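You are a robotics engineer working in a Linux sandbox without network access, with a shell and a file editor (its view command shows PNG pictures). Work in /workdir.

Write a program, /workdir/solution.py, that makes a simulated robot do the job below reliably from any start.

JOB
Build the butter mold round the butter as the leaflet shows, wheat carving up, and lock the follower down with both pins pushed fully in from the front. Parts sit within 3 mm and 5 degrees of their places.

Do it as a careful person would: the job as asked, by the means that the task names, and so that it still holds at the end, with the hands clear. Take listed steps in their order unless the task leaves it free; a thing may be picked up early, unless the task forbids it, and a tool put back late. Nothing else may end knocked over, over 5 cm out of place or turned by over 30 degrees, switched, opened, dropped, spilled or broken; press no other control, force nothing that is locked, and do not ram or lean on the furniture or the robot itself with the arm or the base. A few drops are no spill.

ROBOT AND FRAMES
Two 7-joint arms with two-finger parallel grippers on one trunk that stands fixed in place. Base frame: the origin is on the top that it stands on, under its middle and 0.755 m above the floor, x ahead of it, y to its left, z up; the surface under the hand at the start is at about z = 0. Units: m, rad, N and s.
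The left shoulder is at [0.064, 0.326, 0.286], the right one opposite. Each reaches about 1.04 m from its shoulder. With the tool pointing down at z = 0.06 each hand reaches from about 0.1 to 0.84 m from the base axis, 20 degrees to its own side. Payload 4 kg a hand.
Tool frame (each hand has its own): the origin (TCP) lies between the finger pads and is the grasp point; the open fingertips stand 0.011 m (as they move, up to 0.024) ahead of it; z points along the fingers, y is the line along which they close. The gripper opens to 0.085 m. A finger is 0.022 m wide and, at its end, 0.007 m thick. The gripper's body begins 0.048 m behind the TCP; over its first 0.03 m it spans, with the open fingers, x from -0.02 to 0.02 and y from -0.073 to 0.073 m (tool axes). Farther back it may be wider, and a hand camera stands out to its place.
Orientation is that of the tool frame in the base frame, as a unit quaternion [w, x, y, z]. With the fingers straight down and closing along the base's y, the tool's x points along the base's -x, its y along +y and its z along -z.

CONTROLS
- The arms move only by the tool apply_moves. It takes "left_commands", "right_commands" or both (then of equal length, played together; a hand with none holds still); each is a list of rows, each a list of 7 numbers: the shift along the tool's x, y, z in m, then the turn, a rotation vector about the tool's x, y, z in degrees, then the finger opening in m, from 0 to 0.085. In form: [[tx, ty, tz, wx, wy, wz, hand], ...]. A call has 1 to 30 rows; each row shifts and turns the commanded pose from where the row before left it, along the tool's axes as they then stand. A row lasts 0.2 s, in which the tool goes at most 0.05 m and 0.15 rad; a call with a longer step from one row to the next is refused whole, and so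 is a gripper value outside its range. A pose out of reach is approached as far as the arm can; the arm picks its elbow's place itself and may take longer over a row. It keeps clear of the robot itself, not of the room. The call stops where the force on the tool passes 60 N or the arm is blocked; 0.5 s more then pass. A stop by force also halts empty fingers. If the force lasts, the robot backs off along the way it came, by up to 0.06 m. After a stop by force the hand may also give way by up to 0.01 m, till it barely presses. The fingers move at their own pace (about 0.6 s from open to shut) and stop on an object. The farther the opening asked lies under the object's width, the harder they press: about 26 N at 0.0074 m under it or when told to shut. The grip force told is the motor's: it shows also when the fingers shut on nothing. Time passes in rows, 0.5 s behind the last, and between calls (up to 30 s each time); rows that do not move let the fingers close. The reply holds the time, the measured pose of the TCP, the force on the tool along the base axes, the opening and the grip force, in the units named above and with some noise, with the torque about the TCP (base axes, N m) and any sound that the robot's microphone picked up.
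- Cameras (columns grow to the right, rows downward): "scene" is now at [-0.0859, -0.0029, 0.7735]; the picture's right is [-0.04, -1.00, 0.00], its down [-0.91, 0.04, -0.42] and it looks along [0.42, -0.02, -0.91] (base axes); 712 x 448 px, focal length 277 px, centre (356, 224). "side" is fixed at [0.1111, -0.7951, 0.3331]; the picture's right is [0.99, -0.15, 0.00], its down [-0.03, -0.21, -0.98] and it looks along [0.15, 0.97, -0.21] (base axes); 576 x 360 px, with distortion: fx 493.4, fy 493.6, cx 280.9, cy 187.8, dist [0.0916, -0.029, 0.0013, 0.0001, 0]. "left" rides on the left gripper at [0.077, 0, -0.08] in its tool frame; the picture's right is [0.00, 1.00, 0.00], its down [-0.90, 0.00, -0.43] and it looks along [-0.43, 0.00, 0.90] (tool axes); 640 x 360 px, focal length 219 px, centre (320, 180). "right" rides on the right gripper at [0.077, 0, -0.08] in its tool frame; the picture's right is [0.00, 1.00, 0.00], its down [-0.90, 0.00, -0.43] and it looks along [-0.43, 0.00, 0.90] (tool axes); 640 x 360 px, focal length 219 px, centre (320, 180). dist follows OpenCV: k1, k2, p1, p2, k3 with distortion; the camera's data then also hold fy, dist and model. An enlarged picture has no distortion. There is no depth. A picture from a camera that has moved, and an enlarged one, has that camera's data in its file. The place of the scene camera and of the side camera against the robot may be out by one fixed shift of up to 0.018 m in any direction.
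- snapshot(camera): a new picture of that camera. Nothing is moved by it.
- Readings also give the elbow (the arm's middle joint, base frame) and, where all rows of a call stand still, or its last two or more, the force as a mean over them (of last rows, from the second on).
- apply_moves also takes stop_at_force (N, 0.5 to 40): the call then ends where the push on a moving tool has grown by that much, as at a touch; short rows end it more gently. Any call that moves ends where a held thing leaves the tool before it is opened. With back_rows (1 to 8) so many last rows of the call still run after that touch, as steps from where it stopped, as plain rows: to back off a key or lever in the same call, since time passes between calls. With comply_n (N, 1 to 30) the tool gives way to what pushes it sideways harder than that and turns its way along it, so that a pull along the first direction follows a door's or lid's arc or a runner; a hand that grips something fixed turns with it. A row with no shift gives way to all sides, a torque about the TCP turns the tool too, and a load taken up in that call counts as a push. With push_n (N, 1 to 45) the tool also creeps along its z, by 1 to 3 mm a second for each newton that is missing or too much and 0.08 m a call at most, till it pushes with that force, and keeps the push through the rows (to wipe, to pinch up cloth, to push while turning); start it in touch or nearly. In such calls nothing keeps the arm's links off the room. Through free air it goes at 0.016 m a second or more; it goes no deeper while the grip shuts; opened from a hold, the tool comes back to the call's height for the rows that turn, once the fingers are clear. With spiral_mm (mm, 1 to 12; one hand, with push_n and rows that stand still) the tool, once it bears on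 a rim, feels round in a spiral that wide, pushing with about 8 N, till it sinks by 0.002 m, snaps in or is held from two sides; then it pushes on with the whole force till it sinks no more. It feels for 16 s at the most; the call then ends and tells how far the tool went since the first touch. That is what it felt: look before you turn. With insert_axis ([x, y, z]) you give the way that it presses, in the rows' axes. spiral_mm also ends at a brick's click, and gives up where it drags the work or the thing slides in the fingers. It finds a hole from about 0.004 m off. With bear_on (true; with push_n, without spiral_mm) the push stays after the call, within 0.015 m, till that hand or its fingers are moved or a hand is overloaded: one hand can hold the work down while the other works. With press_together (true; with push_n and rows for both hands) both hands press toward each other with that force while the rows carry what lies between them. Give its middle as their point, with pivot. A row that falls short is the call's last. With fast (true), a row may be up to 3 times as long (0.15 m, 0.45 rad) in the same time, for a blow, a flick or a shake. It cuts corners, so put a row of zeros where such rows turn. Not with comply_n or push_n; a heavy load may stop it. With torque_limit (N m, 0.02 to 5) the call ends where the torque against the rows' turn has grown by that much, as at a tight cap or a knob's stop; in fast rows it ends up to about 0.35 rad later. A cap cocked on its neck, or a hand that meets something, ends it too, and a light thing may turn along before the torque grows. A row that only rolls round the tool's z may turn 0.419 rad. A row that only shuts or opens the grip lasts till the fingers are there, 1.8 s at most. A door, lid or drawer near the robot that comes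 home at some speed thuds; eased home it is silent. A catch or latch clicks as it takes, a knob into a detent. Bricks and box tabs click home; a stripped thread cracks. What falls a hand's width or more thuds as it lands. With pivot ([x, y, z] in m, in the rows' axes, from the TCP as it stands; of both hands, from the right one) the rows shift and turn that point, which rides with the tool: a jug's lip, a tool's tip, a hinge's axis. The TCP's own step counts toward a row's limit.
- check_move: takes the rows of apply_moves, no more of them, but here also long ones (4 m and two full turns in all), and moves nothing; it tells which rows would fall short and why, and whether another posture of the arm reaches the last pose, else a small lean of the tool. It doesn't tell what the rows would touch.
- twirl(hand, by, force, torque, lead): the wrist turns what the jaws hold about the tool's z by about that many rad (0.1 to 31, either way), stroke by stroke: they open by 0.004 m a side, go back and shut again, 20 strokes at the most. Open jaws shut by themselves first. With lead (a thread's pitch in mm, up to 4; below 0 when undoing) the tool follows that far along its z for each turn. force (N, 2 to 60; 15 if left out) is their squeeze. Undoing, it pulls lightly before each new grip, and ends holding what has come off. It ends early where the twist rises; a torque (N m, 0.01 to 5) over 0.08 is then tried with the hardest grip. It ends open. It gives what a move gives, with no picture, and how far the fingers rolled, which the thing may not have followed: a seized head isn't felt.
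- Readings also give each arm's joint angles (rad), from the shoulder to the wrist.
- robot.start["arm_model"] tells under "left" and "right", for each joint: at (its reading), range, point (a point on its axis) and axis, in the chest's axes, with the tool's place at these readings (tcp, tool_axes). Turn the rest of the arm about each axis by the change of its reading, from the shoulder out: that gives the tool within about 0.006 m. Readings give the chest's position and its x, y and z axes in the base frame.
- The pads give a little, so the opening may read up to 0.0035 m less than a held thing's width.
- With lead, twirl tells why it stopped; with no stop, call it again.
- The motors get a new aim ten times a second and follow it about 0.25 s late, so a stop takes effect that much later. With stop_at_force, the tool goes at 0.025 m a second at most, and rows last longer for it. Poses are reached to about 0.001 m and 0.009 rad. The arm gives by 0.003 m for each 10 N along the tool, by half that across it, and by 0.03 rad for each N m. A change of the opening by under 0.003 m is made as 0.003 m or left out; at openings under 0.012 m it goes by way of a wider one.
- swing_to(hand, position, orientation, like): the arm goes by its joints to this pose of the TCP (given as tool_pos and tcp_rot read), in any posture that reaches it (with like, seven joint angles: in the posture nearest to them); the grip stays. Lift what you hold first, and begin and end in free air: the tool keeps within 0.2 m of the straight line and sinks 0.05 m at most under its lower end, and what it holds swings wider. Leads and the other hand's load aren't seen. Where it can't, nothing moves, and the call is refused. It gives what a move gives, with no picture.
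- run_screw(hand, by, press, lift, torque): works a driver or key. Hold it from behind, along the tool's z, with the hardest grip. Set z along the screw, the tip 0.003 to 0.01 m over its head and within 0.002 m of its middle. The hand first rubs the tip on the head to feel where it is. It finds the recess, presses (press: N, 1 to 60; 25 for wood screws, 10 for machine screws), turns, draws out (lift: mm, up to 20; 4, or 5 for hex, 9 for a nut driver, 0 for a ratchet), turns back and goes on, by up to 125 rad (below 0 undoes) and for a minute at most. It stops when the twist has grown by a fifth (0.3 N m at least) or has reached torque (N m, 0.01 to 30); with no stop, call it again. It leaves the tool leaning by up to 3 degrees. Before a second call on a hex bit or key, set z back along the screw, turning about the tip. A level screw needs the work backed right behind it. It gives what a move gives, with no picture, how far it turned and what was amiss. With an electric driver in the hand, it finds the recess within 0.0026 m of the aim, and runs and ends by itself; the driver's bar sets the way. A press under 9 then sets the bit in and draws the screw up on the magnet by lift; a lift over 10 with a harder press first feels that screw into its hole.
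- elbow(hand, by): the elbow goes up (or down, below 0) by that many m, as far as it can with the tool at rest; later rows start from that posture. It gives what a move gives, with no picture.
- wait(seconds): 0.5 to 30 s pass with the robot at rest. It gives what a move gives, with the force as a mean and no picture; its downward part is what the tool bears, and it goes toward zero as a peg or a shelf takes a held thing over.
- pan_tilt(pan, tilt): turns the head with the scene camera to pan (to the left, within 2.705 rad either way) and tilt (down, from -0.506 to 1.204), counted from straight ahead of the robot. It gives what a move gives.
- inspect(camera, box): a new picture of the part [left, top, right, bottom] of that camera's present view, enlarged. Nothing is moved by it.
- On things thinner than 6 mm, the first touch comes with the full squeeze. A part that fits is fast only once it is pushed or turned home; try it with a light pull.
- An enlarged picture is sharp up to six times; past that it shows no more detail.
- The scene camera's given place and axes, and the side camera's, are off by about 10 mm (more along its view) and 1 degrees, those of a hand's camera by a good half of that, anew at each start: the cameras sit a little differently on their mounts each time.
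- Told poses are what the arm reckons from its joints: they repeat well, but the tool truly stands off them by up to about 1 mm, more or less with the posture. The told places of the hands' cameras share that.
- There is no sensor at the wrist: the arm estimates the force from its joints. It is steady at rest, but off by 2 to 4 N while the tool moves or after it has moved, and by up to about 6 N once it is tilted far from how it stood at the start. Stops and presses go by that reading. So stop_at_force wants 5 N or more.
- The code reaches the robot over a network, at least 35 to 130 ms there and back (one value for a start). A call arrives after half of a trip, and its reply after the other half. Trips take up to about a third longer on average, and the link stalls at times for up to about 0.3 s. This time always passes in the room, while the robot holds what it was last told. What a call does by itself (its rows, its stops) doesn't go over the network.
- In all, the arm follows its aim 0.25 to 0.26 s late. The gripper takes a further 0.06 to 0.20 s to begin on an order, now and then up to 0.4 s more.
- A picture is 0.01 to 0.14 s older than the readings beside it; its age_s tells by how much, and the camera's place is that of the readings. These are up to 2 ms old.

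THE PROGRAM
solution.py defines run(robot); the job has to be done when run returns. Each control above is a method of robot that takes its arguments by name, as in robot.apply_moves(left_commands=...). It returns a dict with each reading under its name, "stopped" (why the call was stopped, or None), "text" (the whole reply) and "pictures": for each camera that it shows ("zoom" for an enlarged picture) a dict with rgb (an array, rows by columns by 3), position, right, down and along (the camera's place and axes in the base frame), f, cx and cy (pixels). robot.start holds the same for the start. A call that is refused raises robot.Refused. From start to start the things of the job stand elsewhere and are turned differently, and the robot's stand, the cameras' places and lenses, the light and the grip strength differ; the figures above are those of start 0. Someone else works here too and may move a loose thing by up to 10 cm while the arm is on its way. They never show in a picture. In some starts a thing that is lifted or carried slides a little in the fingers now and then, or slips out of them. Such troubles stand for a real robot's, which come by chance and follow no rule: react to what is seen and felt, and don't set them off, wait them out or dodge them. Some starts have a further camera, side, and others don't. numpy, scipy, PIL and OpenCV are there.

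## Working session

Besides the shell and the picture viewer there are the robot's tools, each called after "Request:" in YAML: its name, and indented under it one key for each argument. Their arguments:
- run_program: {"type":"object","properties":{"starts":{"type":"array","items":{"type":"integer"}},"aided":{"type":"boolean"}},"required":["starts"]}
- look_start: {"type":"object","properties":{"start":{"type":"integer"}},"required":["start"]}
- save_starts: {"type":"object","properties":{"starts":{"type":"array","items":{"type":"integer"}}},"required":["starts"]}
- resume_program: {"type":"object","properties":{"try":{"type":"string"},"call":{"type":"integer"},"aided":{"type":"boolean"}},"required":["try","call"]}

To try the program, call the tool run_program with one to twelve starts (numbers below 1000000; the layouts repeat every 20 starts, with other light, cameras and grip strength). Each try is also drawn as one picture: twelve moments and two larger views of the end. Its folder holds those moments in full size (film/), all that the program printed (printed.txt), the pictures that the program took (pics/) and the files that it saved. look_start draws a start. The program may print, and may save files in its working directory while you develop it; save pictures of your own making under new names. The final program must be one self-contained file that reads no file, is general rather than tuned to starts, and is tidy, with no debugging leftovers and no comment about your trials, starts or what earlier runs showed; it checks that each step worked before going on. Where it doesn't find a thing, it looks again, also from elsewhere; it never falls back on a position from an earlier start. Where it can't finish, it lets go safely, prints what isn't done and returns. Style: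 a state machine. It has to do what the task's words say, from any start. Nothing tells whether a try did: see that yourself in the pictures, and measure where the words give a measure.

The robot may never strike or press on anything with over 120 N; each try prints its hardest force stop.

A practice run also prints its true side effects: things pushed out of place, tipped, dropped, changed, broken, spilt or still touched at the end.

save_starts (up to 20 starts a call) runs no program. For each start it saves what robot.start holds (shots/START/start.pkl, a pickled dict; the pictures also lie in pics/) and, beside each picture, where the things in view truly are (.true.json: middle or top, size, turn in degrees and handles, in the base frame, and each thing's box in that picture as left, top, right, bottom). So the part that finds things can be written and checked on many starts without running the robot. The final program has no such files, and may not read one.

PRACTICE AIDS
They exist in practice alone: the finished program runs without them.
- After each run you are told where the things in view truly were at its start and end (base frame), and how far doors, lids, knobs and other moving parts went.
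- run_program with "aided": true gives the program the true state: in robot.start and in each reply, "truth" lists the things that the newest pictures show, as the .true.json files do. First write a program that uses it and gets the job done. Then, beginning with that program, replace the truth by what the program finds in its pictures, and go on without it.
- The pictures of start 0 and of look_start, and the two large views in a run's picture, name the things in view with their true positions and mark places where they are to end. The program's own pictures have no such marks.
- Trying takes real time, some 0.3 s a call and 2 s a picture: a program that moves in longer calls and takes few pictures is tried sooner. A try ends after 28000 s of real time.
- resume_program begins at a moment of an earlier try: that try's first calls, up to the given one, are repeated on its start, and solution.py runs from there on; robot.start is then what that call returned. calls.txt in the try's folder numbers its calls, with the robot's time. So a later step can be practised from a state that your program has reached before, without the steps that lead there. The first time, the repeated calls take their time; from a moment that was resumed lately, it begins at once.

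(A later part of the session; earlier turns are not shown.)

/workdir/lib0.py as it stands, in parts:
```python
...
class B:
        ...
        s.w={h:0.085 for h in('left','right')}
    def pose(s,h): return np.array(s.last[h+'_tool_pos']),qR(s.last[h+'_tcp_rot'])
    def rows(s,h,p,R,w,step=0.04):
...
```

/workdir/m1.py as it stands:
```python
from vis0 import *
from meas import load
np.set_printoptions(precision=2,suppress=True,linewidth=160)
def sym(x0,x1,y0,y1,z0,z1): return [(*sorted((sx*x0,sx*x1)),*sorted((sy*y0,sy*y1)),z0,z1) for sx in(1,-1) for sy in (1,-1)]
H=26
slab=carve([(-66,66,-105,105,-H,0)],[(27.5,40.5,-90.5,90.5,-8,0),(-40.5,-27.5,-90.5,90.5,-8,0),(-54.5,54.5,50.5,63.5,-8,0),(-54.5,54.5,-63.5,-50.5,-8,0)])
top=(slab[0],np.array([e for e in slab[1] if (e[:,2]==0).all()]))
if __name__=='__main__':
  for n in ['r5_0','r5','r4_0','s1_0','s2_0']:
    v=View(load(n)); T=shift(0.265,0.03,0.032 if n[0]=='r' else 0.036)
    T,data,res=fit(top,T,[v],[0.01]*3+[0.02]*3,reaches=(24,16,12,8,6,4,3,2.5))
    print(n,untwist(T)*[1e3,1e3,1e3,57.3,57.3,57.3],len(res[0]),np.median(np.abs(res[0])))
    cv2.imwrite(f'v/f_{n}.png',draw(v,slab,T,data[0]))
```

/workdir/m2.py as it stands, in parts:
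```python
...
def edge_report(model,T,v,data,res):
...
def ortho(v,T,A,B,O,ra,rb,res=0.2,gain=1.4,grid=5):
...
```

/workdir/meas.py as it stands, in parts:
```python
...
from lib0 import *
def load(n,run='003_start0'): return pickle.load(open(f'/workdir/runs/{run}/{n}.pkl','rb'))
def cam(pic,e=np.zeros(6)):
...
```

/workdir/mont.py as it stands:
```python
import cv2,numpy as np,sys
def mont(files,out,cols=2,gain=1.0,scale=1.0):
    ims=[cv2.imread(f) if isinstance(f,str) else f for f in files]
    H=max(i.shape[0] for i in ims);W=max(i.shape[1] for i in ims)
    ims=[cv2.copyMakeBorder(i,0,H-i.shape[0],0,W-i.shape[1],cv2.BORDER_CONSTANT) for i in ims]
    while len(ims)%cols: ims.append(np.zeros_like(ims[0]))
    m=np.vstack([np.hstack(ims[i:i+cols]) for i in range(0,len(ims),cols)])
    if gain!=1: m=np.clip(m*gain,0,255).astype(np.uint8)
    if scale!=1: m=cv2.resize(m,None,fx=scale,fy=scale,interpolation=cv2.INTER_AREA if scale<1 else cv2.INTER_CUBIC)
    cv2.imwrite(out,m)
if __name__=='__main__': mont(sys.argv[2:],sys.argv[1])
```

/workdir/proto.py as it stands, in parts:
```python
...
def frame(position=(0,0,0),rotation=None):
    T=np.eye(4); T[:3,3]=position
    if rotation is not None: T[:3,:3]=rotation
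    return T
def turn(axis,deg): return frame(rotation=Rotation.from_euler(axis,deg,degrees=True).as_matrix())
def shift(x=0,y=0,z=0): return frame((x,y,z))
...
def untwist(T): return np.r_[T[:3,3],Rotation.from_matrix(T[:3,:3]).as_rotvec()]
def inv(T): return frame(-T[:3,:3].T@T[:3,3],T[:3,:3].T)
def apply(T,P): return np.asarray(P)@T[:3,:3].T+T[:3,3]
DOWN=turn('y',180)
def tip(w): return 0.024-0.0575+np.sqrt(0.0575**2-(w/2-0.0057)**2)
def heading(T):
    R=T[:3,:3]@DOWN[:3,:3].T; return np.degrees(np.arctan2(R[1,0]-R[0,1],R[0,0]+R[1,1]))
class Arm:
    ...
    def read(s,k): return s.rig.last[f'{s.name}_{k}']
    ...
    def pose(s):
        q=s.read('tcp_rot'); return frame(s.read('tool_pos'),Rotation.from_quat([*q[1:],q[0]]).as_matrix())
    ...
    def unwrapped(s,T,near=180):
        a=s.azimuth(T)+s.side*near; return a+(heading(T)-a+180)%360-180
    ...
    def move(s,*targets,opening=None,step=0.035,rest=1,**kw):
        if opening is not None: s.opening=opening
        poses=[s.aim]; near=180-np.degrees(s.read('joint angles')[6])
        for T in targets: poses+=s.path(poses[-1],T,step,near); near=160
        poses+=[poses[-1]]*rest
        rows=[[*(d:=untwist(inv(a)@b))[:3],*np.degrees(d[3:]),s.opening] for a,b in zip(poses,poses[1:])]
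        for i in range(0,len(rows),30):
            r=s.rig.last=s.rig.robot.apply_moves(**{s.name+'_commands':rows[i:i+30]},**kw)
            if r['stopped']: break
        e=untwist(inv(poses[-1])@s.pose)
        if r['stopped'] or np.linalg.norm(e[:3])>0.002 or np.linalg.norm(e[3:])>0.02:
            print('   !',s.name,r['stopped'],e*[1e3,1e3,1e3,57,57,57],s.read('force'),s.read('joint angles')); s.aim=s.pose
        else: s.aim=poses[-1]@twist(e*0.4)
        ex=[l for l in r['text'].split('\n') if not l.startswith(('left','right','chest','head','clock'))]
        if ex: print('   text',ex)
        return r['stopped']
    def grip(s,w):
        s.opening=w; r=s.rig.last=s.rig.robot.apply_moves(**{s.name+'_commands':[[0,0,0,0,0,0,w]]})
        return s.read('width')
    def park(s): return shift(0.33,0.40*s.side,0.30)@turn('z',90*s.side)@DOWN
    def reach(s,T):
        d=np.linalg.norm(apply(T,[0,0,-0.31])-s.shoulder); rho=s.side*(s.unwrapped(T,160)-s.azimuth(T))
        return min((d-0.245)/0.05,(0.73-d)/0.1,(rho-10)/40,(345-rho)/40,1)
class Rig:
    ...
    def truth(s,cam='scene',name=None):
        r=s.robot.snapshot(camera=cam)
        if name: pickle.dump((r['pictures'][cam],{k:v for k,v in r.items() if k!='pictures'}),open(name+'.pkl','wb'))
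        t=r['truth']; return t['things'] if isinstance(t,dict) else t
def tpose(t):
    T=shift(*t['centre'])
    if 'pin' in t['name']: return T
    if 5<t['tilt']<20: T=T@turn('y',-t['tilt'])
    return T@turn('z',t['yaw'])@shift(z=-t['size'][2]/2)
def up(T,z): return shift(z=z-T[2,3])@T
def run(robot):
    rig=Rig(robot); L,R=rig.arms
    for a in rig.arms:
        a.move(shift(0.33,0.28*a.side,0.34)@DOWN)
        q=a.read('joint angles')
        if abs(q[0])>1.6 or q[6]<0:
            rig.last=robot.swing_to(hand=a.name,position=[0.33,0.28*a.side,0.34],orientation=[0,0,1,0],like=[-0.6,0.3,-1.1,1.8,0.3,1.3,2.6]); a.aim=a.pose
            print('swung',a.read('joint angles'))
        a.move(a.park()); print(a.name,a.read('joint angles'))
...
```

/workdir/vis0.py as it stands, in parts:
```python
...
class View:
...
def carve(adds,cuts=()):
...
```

Request:
run_program:
  starts: [3]

```text
start 3: the program ran to its end; ended at 90 s after 56 calls; force stops 0; side effects: mold print is still touched; picture: runs/008_start3/film.png
truly, at the start (base frame, m): carved wheat block middle [0.222, 0.257, 0.018], turned 60.0 degrees; short end wall middle [0.355, 0.265, 0.046], turned 0.0 degrees; long side wall middle [0.33, -0.235, 0.046], turned -90.0 degrees; locking pin middle [0.236, -0.19, 0.03], turned -90.0 degrees; short end wall middle [0.355, 0.2, 0.046], turned 0.0 degrees; long side wall middle [0.395, -0.235, 0.046], turned -90.0 degrees; locking pin middle [0.236, -0.265, 0.03], turned -90.0 degrees; worked butter middle [0.39, 0.029, 0.023], turned -105.0 degrees; follower middle [0.3, 0.135, 0.039], turned 0.0 degrees; dinner candle middle [0.683, 0.396, 0.238], turned 68.0 degrees; leaflet middle [0.665, 0.05, 0.133], turned -90.0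 degrees; soapstone slab middle [0.265, -0.02, 0.028], turned -90.0 degrees; butter making board middle [0.3, -0.02, 0.017], turned -90.0 degrees; dinner candle middle [0.644, 0.537, 0.238], turned 95.0 degrees; candlestick middle [0.683, 0.394, 0.07], turned -116.0 degrees
truly, at the end (base frame, m): carved wheat block middle [0.315, -0.047, 0.252], turned 0.0 degrees; short end wall middle [0.355, 0.265, 0.046], turned 0.0 degrees; long side wall middle [0.33, -0.235, 0.046], turned -90.0 degrees; locking pin middle [0.236, -0.19, 0.03], turned -90.0 degrees; short end wall middle [0.355, 0.2, 0.046], turned 0.0 degrees; long side wall middle [0.395, -0.235, 0.046], turned -90.0 degrees; locking pin middle [0.236, -0.265, 0.03], turned -90.0 degrees; worked butter middle [0.391, 0.029, 0.023], turned -105.0 degrees; follower middle [0.301, 0.135, 0.039], turned 0.0 degrees; soapstone slab middle [0.265, -0.02, 0.028], turned -90.0 degrees; butter making board middle [0.3, -0.02, 0.017], turned -90.0 degrees; leaflet middle [0.665, 0.05, 0.133], turned -90.0 degrees
truly, parts that move: serving turntable turns from 0 (shut) to 360 (open) degrees: -0 at the start, -0 to -0 on the way, -0 at the end
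0.053 0.053 0.1
     0.053 0.1
0.05 0.0503 0.7
     0.0503 0.6
0.047 0.048 4.3
     0.048 4.2
0.052 0.0519 0.0
     0.0519 0.1
0.046 0.0476 5.5
     0.0476 5.5
0.052 0.0523 0.0
     0.0523 0.0
0.0455 0.0472 5.9
     0.0472 6.1
[[ 0.  -1.   0.   0.3]
 [ 0.4  0.  -0.9  0.1]
 [ 0.9  0.   0.4  0.2]
 [ 0.   0.   0.   1. ]]
0.0538
```

```bash
cd /workdir/runs/008_start3; python3 ../../mont.py ../../v/a.png side0z.png side1z.png side2z.png side3z.png fol0.png fol1.png block1.png butter2.png
```

```text
(no output)
```

View /workdir/v/a.png

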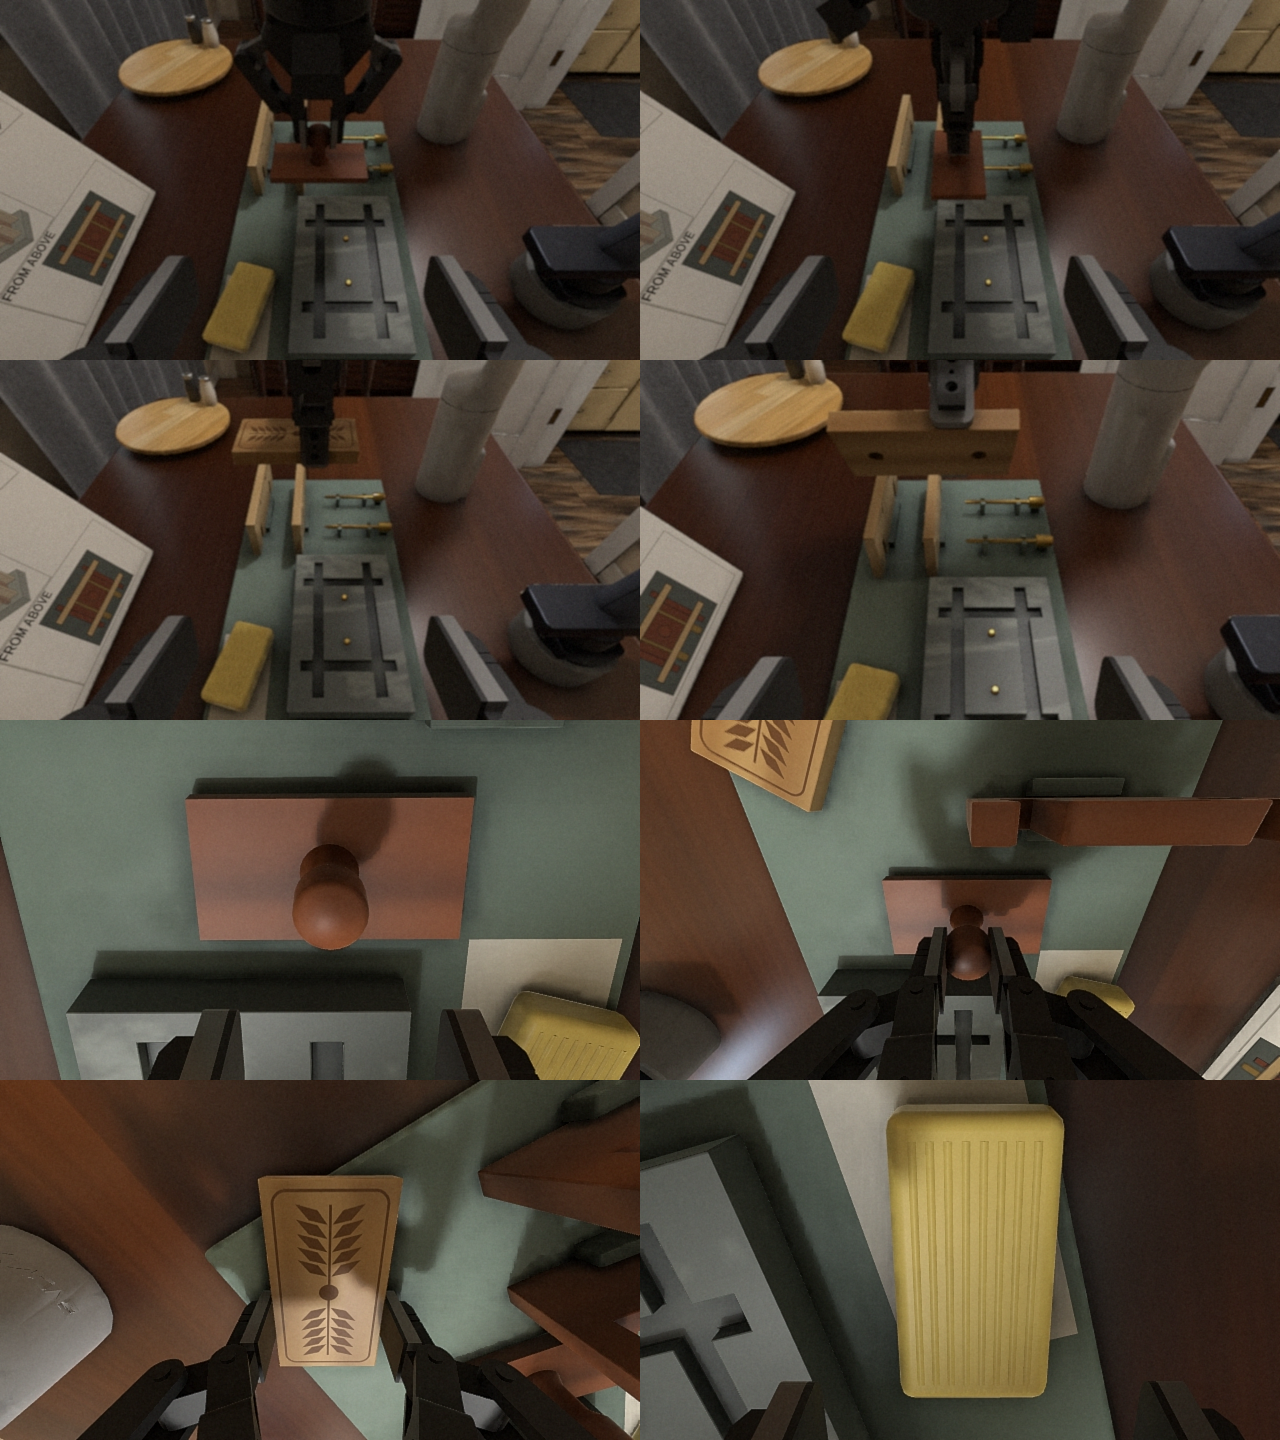

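```bash
cd /workdir; cat > m4.py <<'E'
from m2 import *
from mont import mont
import pickle
def ld(n,run='008_start3'): return pickle.load(open(f'runs/{run}/{n}.pkl','rb'))
def tool(r,h):
    q=r[h+'_tcp_rot']; return frame(r[h+'_tool_pos'],Rotation.from_quat([*q[1:],q[0]]).as_matrix())
def mount(n):
    v=View(ld(n)[0]); T=shift(0.265,-0.02,0.038)
    T,data,res=fit(top,T,[v],[0.01]*3+[0.02]*3,reaches=(24,16,12,8,6,4,3,2.5))
    return inv(v.told)@shift(0.265,-0.02,0.038)@inv(T)@v.told
ER,EL=mount('calR'),mount('calL'); print(untwist(ER)*1000,untwist(EL)*1000)
ims=[]
for n in ('side0z','side1z'):
    p,r=ld(n); v=View(p,EL); T=tool(r,'right')
    if n=='side0z': ims.append(ortho(v,T,[0,1,0],[0,0,1],[0,0,0],(-100,100),(-140,80),0.3,gain=2.6,grid=10))
    else: ims.append(ortho(v,T,[1,0,0],[0,0,1],[0,0,0],(-80,120),(-140,80),0.3,gain=2.6,grid=10))
fol=carve([(-50.5,50.5,-27.5,27.5,0,10)])
v=View(ld('fol0')[0],ER); T,data,res=fit(fol,shift(0.3,0.135,0.012),[v],[0.003]*3+[0.005]*3,reaches=(8,6,4,3,2.5)); print(untwist(T)*1000); edge_report(fol,T,v,data[0],res[0])
bu=carve([(-47.5,47.5,-25,25,0,22)])
v=View(ld('butter')[0],ER); T=shift(0.39,0.029,0.012)@turn('z',-105)
ims.append(ortho(v,T,[1,0,0],[0,1,0],[0,0,22],(-60,60),(-35,35),0.2))
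p,r=ld('block1'); v=View(p,ER); T=shift(0.222,0.257,0.012)@turn('z',60)
ims.append(ortho(v,T,[1,0,0],[0,1,0],[0,0,12],(-60,60),(-35,35),0.2))
mont(ims,'v/a.png',2)
E
python3 m4.py
```

```text
[-2.02  2.4   5.57 -1.15 -8.2   1.24] [5.09 2.68 2.42 7.28 1.01 2.93]
[300.38 133.88  11.71   2.28   1.01   0.75]
  along x [-50.5  50.5] y=-27.5+0.04 z=10.0-0.08 32
  along x [-50.5  50.5] y=27.5-0.40 z=0.0+1.86 33
  along x [-50.5  50.5] y=27.5-0.01 z=10.0+0.03 33
  along y [-27.5  27.5] x=-50.5-0.02 z=10.0+0.10 18
  along y [-27.5  27.5] x=50.5+0.02 z=10.0+0.10 18
  along z [ 0. 10.] x=-50.5+0.13 y=27.5-0.12 3
  along z [ 0. 10.] x=50.5-0.07 y=27.5-0.06 3
```

View /workdir/v/a.png

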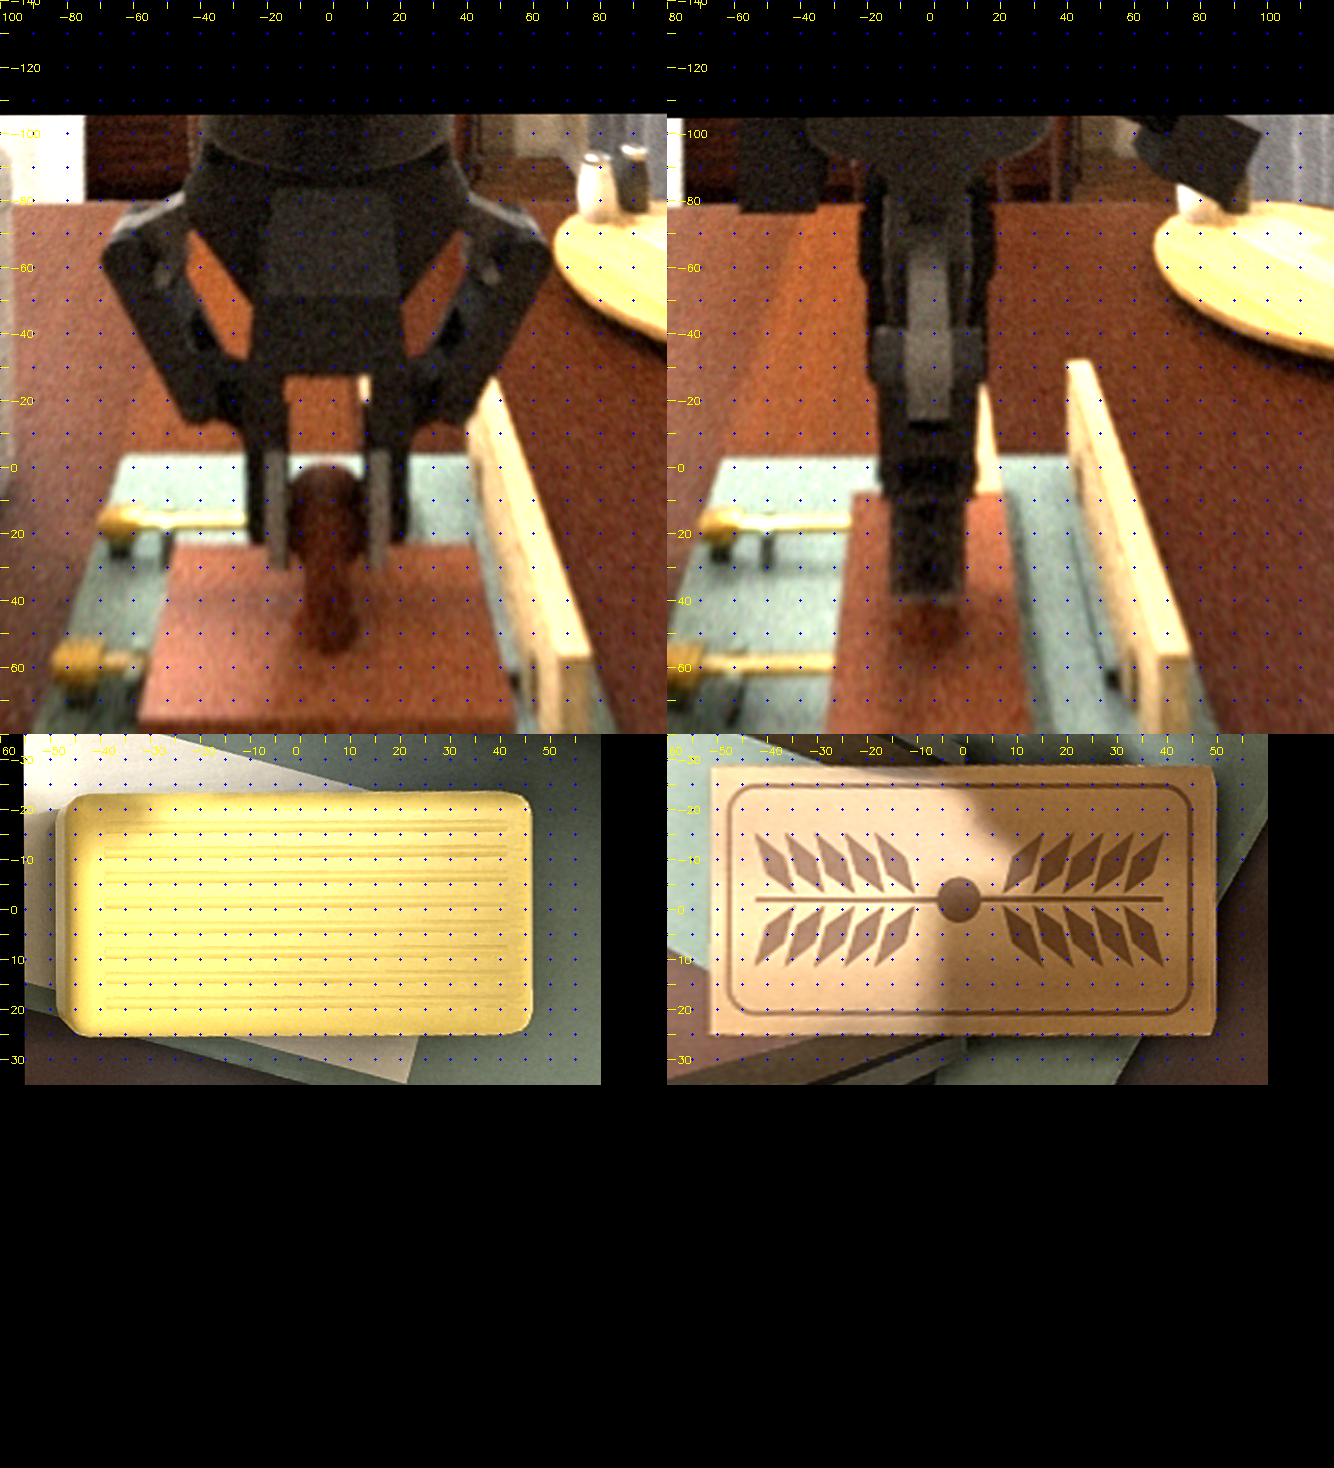

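```bash
cd /workdir; python3 - <<'E'
s=open('proto.py').read()
head=s[:s.index('def run(robot):')]
body='''
def hand_boxes(w):
    t=tip(w)*1000; h=w*500
    half=[(-11,11,h,h+8,t-12,t),(-11,11,h,h+12,t-40,t-8),(-14,14,h,h+22,t-58,t-36),(-8,8,h,h+33,t-62,t-42),(-8,8,h,(h+33+69)/2+2,t-80,t-58),(-8,8,10,69,-95,t-75),(-20,20,0,h+14,-85,t-45)]
    b=half+[(x0,x1,-y1,-y0,z0,z1) for x0,x1,y0,y1,z0,z1 in half]+[(-38,38,-43,43,-200,-85),(40,100,-46,46,-115,-78)]
    return np.array(b,float).reshape(-1,3,2)/1000
def cloud(boxes,step=0.007):
    out=[]
    for b in boxes:
        g=np.stack(np.meshgrid(*[np.linspace(lo,hi,2+int((hi-lo)/step)) for lo,hi in b],indexing='ij'),-1).reshape(-1,3)
        out.append(g[(np.isclose(g,b[:,0])|np.isclose(g,b[:,1])).sum(1)>=2])
    return np.vstack(out)
def clearance(P,obs):
    c=1
    for T,half in obs:
        q=np.abs(apply(inv(T),P))-half; c=min(c,(np.linalg.norm(np.maximum(q,0),axis=1)+np.minimum(q.max(1),0)).min())
    return c
def run(robot):
    rig=Rig(robot); L,R=rig.arms
    for a in rig.arms:
        a.move(shift(0.33,0.28*a.side,0.34)@DOWN)
        q=a.read('joint angles')
        if abs(q[0])>1.6 or q[6]<0:
            rig.last=robot.swing_to(hand=a.name,position=[0.33,0.28*a.side,0.34],orientation=[0,0,1,0],like=[-0.6,0.3,-1.1,1.8,0.3,1.3,2.6]); a.aim=a.pose
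            print('swung',a.read('joint angles'))
        a.move(a.park())
    things=[t for t in rig.truth() if any(k in t['name'] for k in('wheat','wall','worked','follower','pin'))]
    t0=robot.start['truth']; t0=t0['things'] if isinstance(t0,dict) else t0
    slab=[t for t in t0 if 'slab' in t['name']][0]; S=shift(*slab['centre'][:2],0.038)
    Z90=turn('z',90)
    jobs=[('wheat',S@Z90,0.054,0.002),('short',S@shift(0,-0.057,-0.008),0.012,0.036),('short',S@shift(0,0.057,-0.008),0.012,0.036),
          ('butter',S@shift(z=0.012)@Z90,0.05,0.003),('long',S@shift(0.034,0,-0.008)@Z90,0.012,0.046),('long',S@shift(-0.034,0,-0.008)@Z90,0.012,0.046),
          ('follower',S@shift(z=0.034)@Z90,0.024,0.022),('pin',S@shift(-0.006,0.031,0.049),0.016,-0.012),('pin',S@shift(-0.006,-0.031,0.049),0.016,-0.012)]
    last=None; done=[]
    def show(tag,a,key,T,nm,cam=None):
        c=[t for t in rig.truth(cam or a.name,nm) if key in t['name'] and 'board' not in t['name']]
        if not c: print('  ',tag,'not seen',a.read('width')); return
        t=min(c,key=lambda t:np.linalg.norm(np.array(t['centre'])-T[:3,3]))
        print(f'  {tag:8s} t={rig.last["clock"]} in tool',apply(inv(a.pose),t['centre'])*1000,'world',t['centre'],'yaw',t['yaw'],'tilt',t['tilt'],'w',a.read('width'),a.read('gripper_force'),'F',a.read('force'))
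        return t
    def plan(key,t,goal,w,ztip,arms):
        T=tpose(t); opts=[]; P=cloud(hand_boxes(w+0.01))
        obs=[(shift(*u['centre'])@turn('z',u['yaw']),np.array(u['size'])/2) for u in things if u is not t and 'pin' not in u['name']]
        obs+=[(shift(0.06,y,0.15),np.array([0.05,0.06,0.2])) for y in(0.33,-0.33)]
        for a in arms:
          for dx in {'wheat':(0,.012,-.012,.024,-.024,.033,-.033),'butter':(0,.01,-.01,.02,-.02),'pin':(-0.046,)}.get(key,(0,)):
            for f in ((180,) if key=='pin' else (0,180)):
                for g in ((0,) if key=='pin' else (0,180)):
                    G=shift(x=dx,z=ztip+tip(w))@turn('z',f)@DOWN
                    gl=goal@turn('z',g); c=clearance(apply(T@G,P),obs)
                    opts.append((min(a.reach(T@G),a.reach(gl@G))-0.001*abs(a.unwrapped(T@G,160)-a.unwrapped(gl@G,160))-abs(dx)*10+min(c,0.005)*200,len(opts),a,G,gl,c))
        sc,_,a,G,gl,c=max(opts)
        print(k,key,t['centre'],t['yaw'],a.name,round(sc,2),round(heading(T@G)),round(heading(gl@G)),'dx',G[0,3],'clear',round(c,4))
        return a,G,gl,T
    for k,(key,goal,w,ztip) in enumerate(jobs):
        c=[t for t in things if key in t['name'] and not any(t is d for d in done)]
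        t=min(c,key=lambda t:np.linalg.norm(np.array(t['centre'])-S[:3,3])); done.append(t)
        for tries in range(2):
            a,G,gl,T=plan(key,t,goal,w,ztip,rig.arms)
            if last is not None and last is not a: last.move(up(last.aim,0.25),last.park())
            last=a
            a.move(up(a.aim,max(0.2,a.aim[2,3])),up(T@G,0.2),up(T@G,0.13),opening=w+0.010 if w>0.04 else w+0.016)
            u=show('above',a,key,T,f'{k}_above')
            if u is None: u=show('above',a,key,T,None,'scene')
            if u and np.linalg.norm(np.array(u['centre'])-t['centre'])>0.002: print('  MOVED',t['centre'],u['centre']); t.update(u); continue
            a.move(T@G@shift(z=-0.02)); a.move(T@G,stop_at_force=8)
            a.grip(w-0.003 if key=='butter' else 0)
            show('gripped',a,key,T,None); h0=apply(inv(a.pose),t['centre'])
            st=a.move(shift(z=0.02)@a.aim,step=0.01) or a.move(up(a.aim,0.2))
            u=show('lifted',a,key,a.pose,f'{k}_lifted')
            P=gl@G
            pre=shift(x=-0.092)@P if key=='pin' else shift(z={'wheat':0.012,'short':0.015,'butter':0.05,'long':0.075,'follower':0.032}[key])@P
            if not st:
                st=a.move(up(pre,0.2),shift(z=0.03)@pre)
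                u=show('over',a,key,a.pose,f'{k}_over')
            if st or u is None or np.linalg.norm(apply(inv(a.pose),u['centre'])-h0)>0.045:
                print('  DROPPED'); a.grip(0.06); a.move(up(a.aim,0.25),a.park()); u=show('fell',a,key,a.pose,f'{k}_fell','scene')
                if u and u['tilt']<15: t.update(u); continue
                break
            d=a.pose[:3,:3]@(apply(inv(a.pose),u['centre'])-h0)
            if np.linalg.norm(d)>0.0025: print('  SLID',d*1000); P=shift(*-d)@P; pre=shift(*-d)@pre
            a.move(pre,step=0.01)
            st=a.move(shift(x=0.008)@P if key=='pin' else shift(z=-0.004)@P,step=0.004,stop_at_force=25 if key=='pin' else 8)
            print('  placed off',(a.pose[:3,3]-P[:3,3])*1000)
            show('placed',a,key,gl,f'{k}_placed')
            a.grip(w+0.01); a.move(up(a.aim,0.2))
            u=show('left',a,key,gl,f'{k}_left')
            if u: t.update(u)
            break
    last.move(up(last.aim,0.25),last.park())
'''
head=head.replace("print('   !',s.name,r['stopped'],","print('   !',s.name,(r['stopped'] or '')[:90],").replace("if not l.startswith(('left',","if not l.startswith(('stopped','left',")
open('proto2.py','w').write(head+body)
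E
cp proto2.py solution.py
```

```text
(no output)
```

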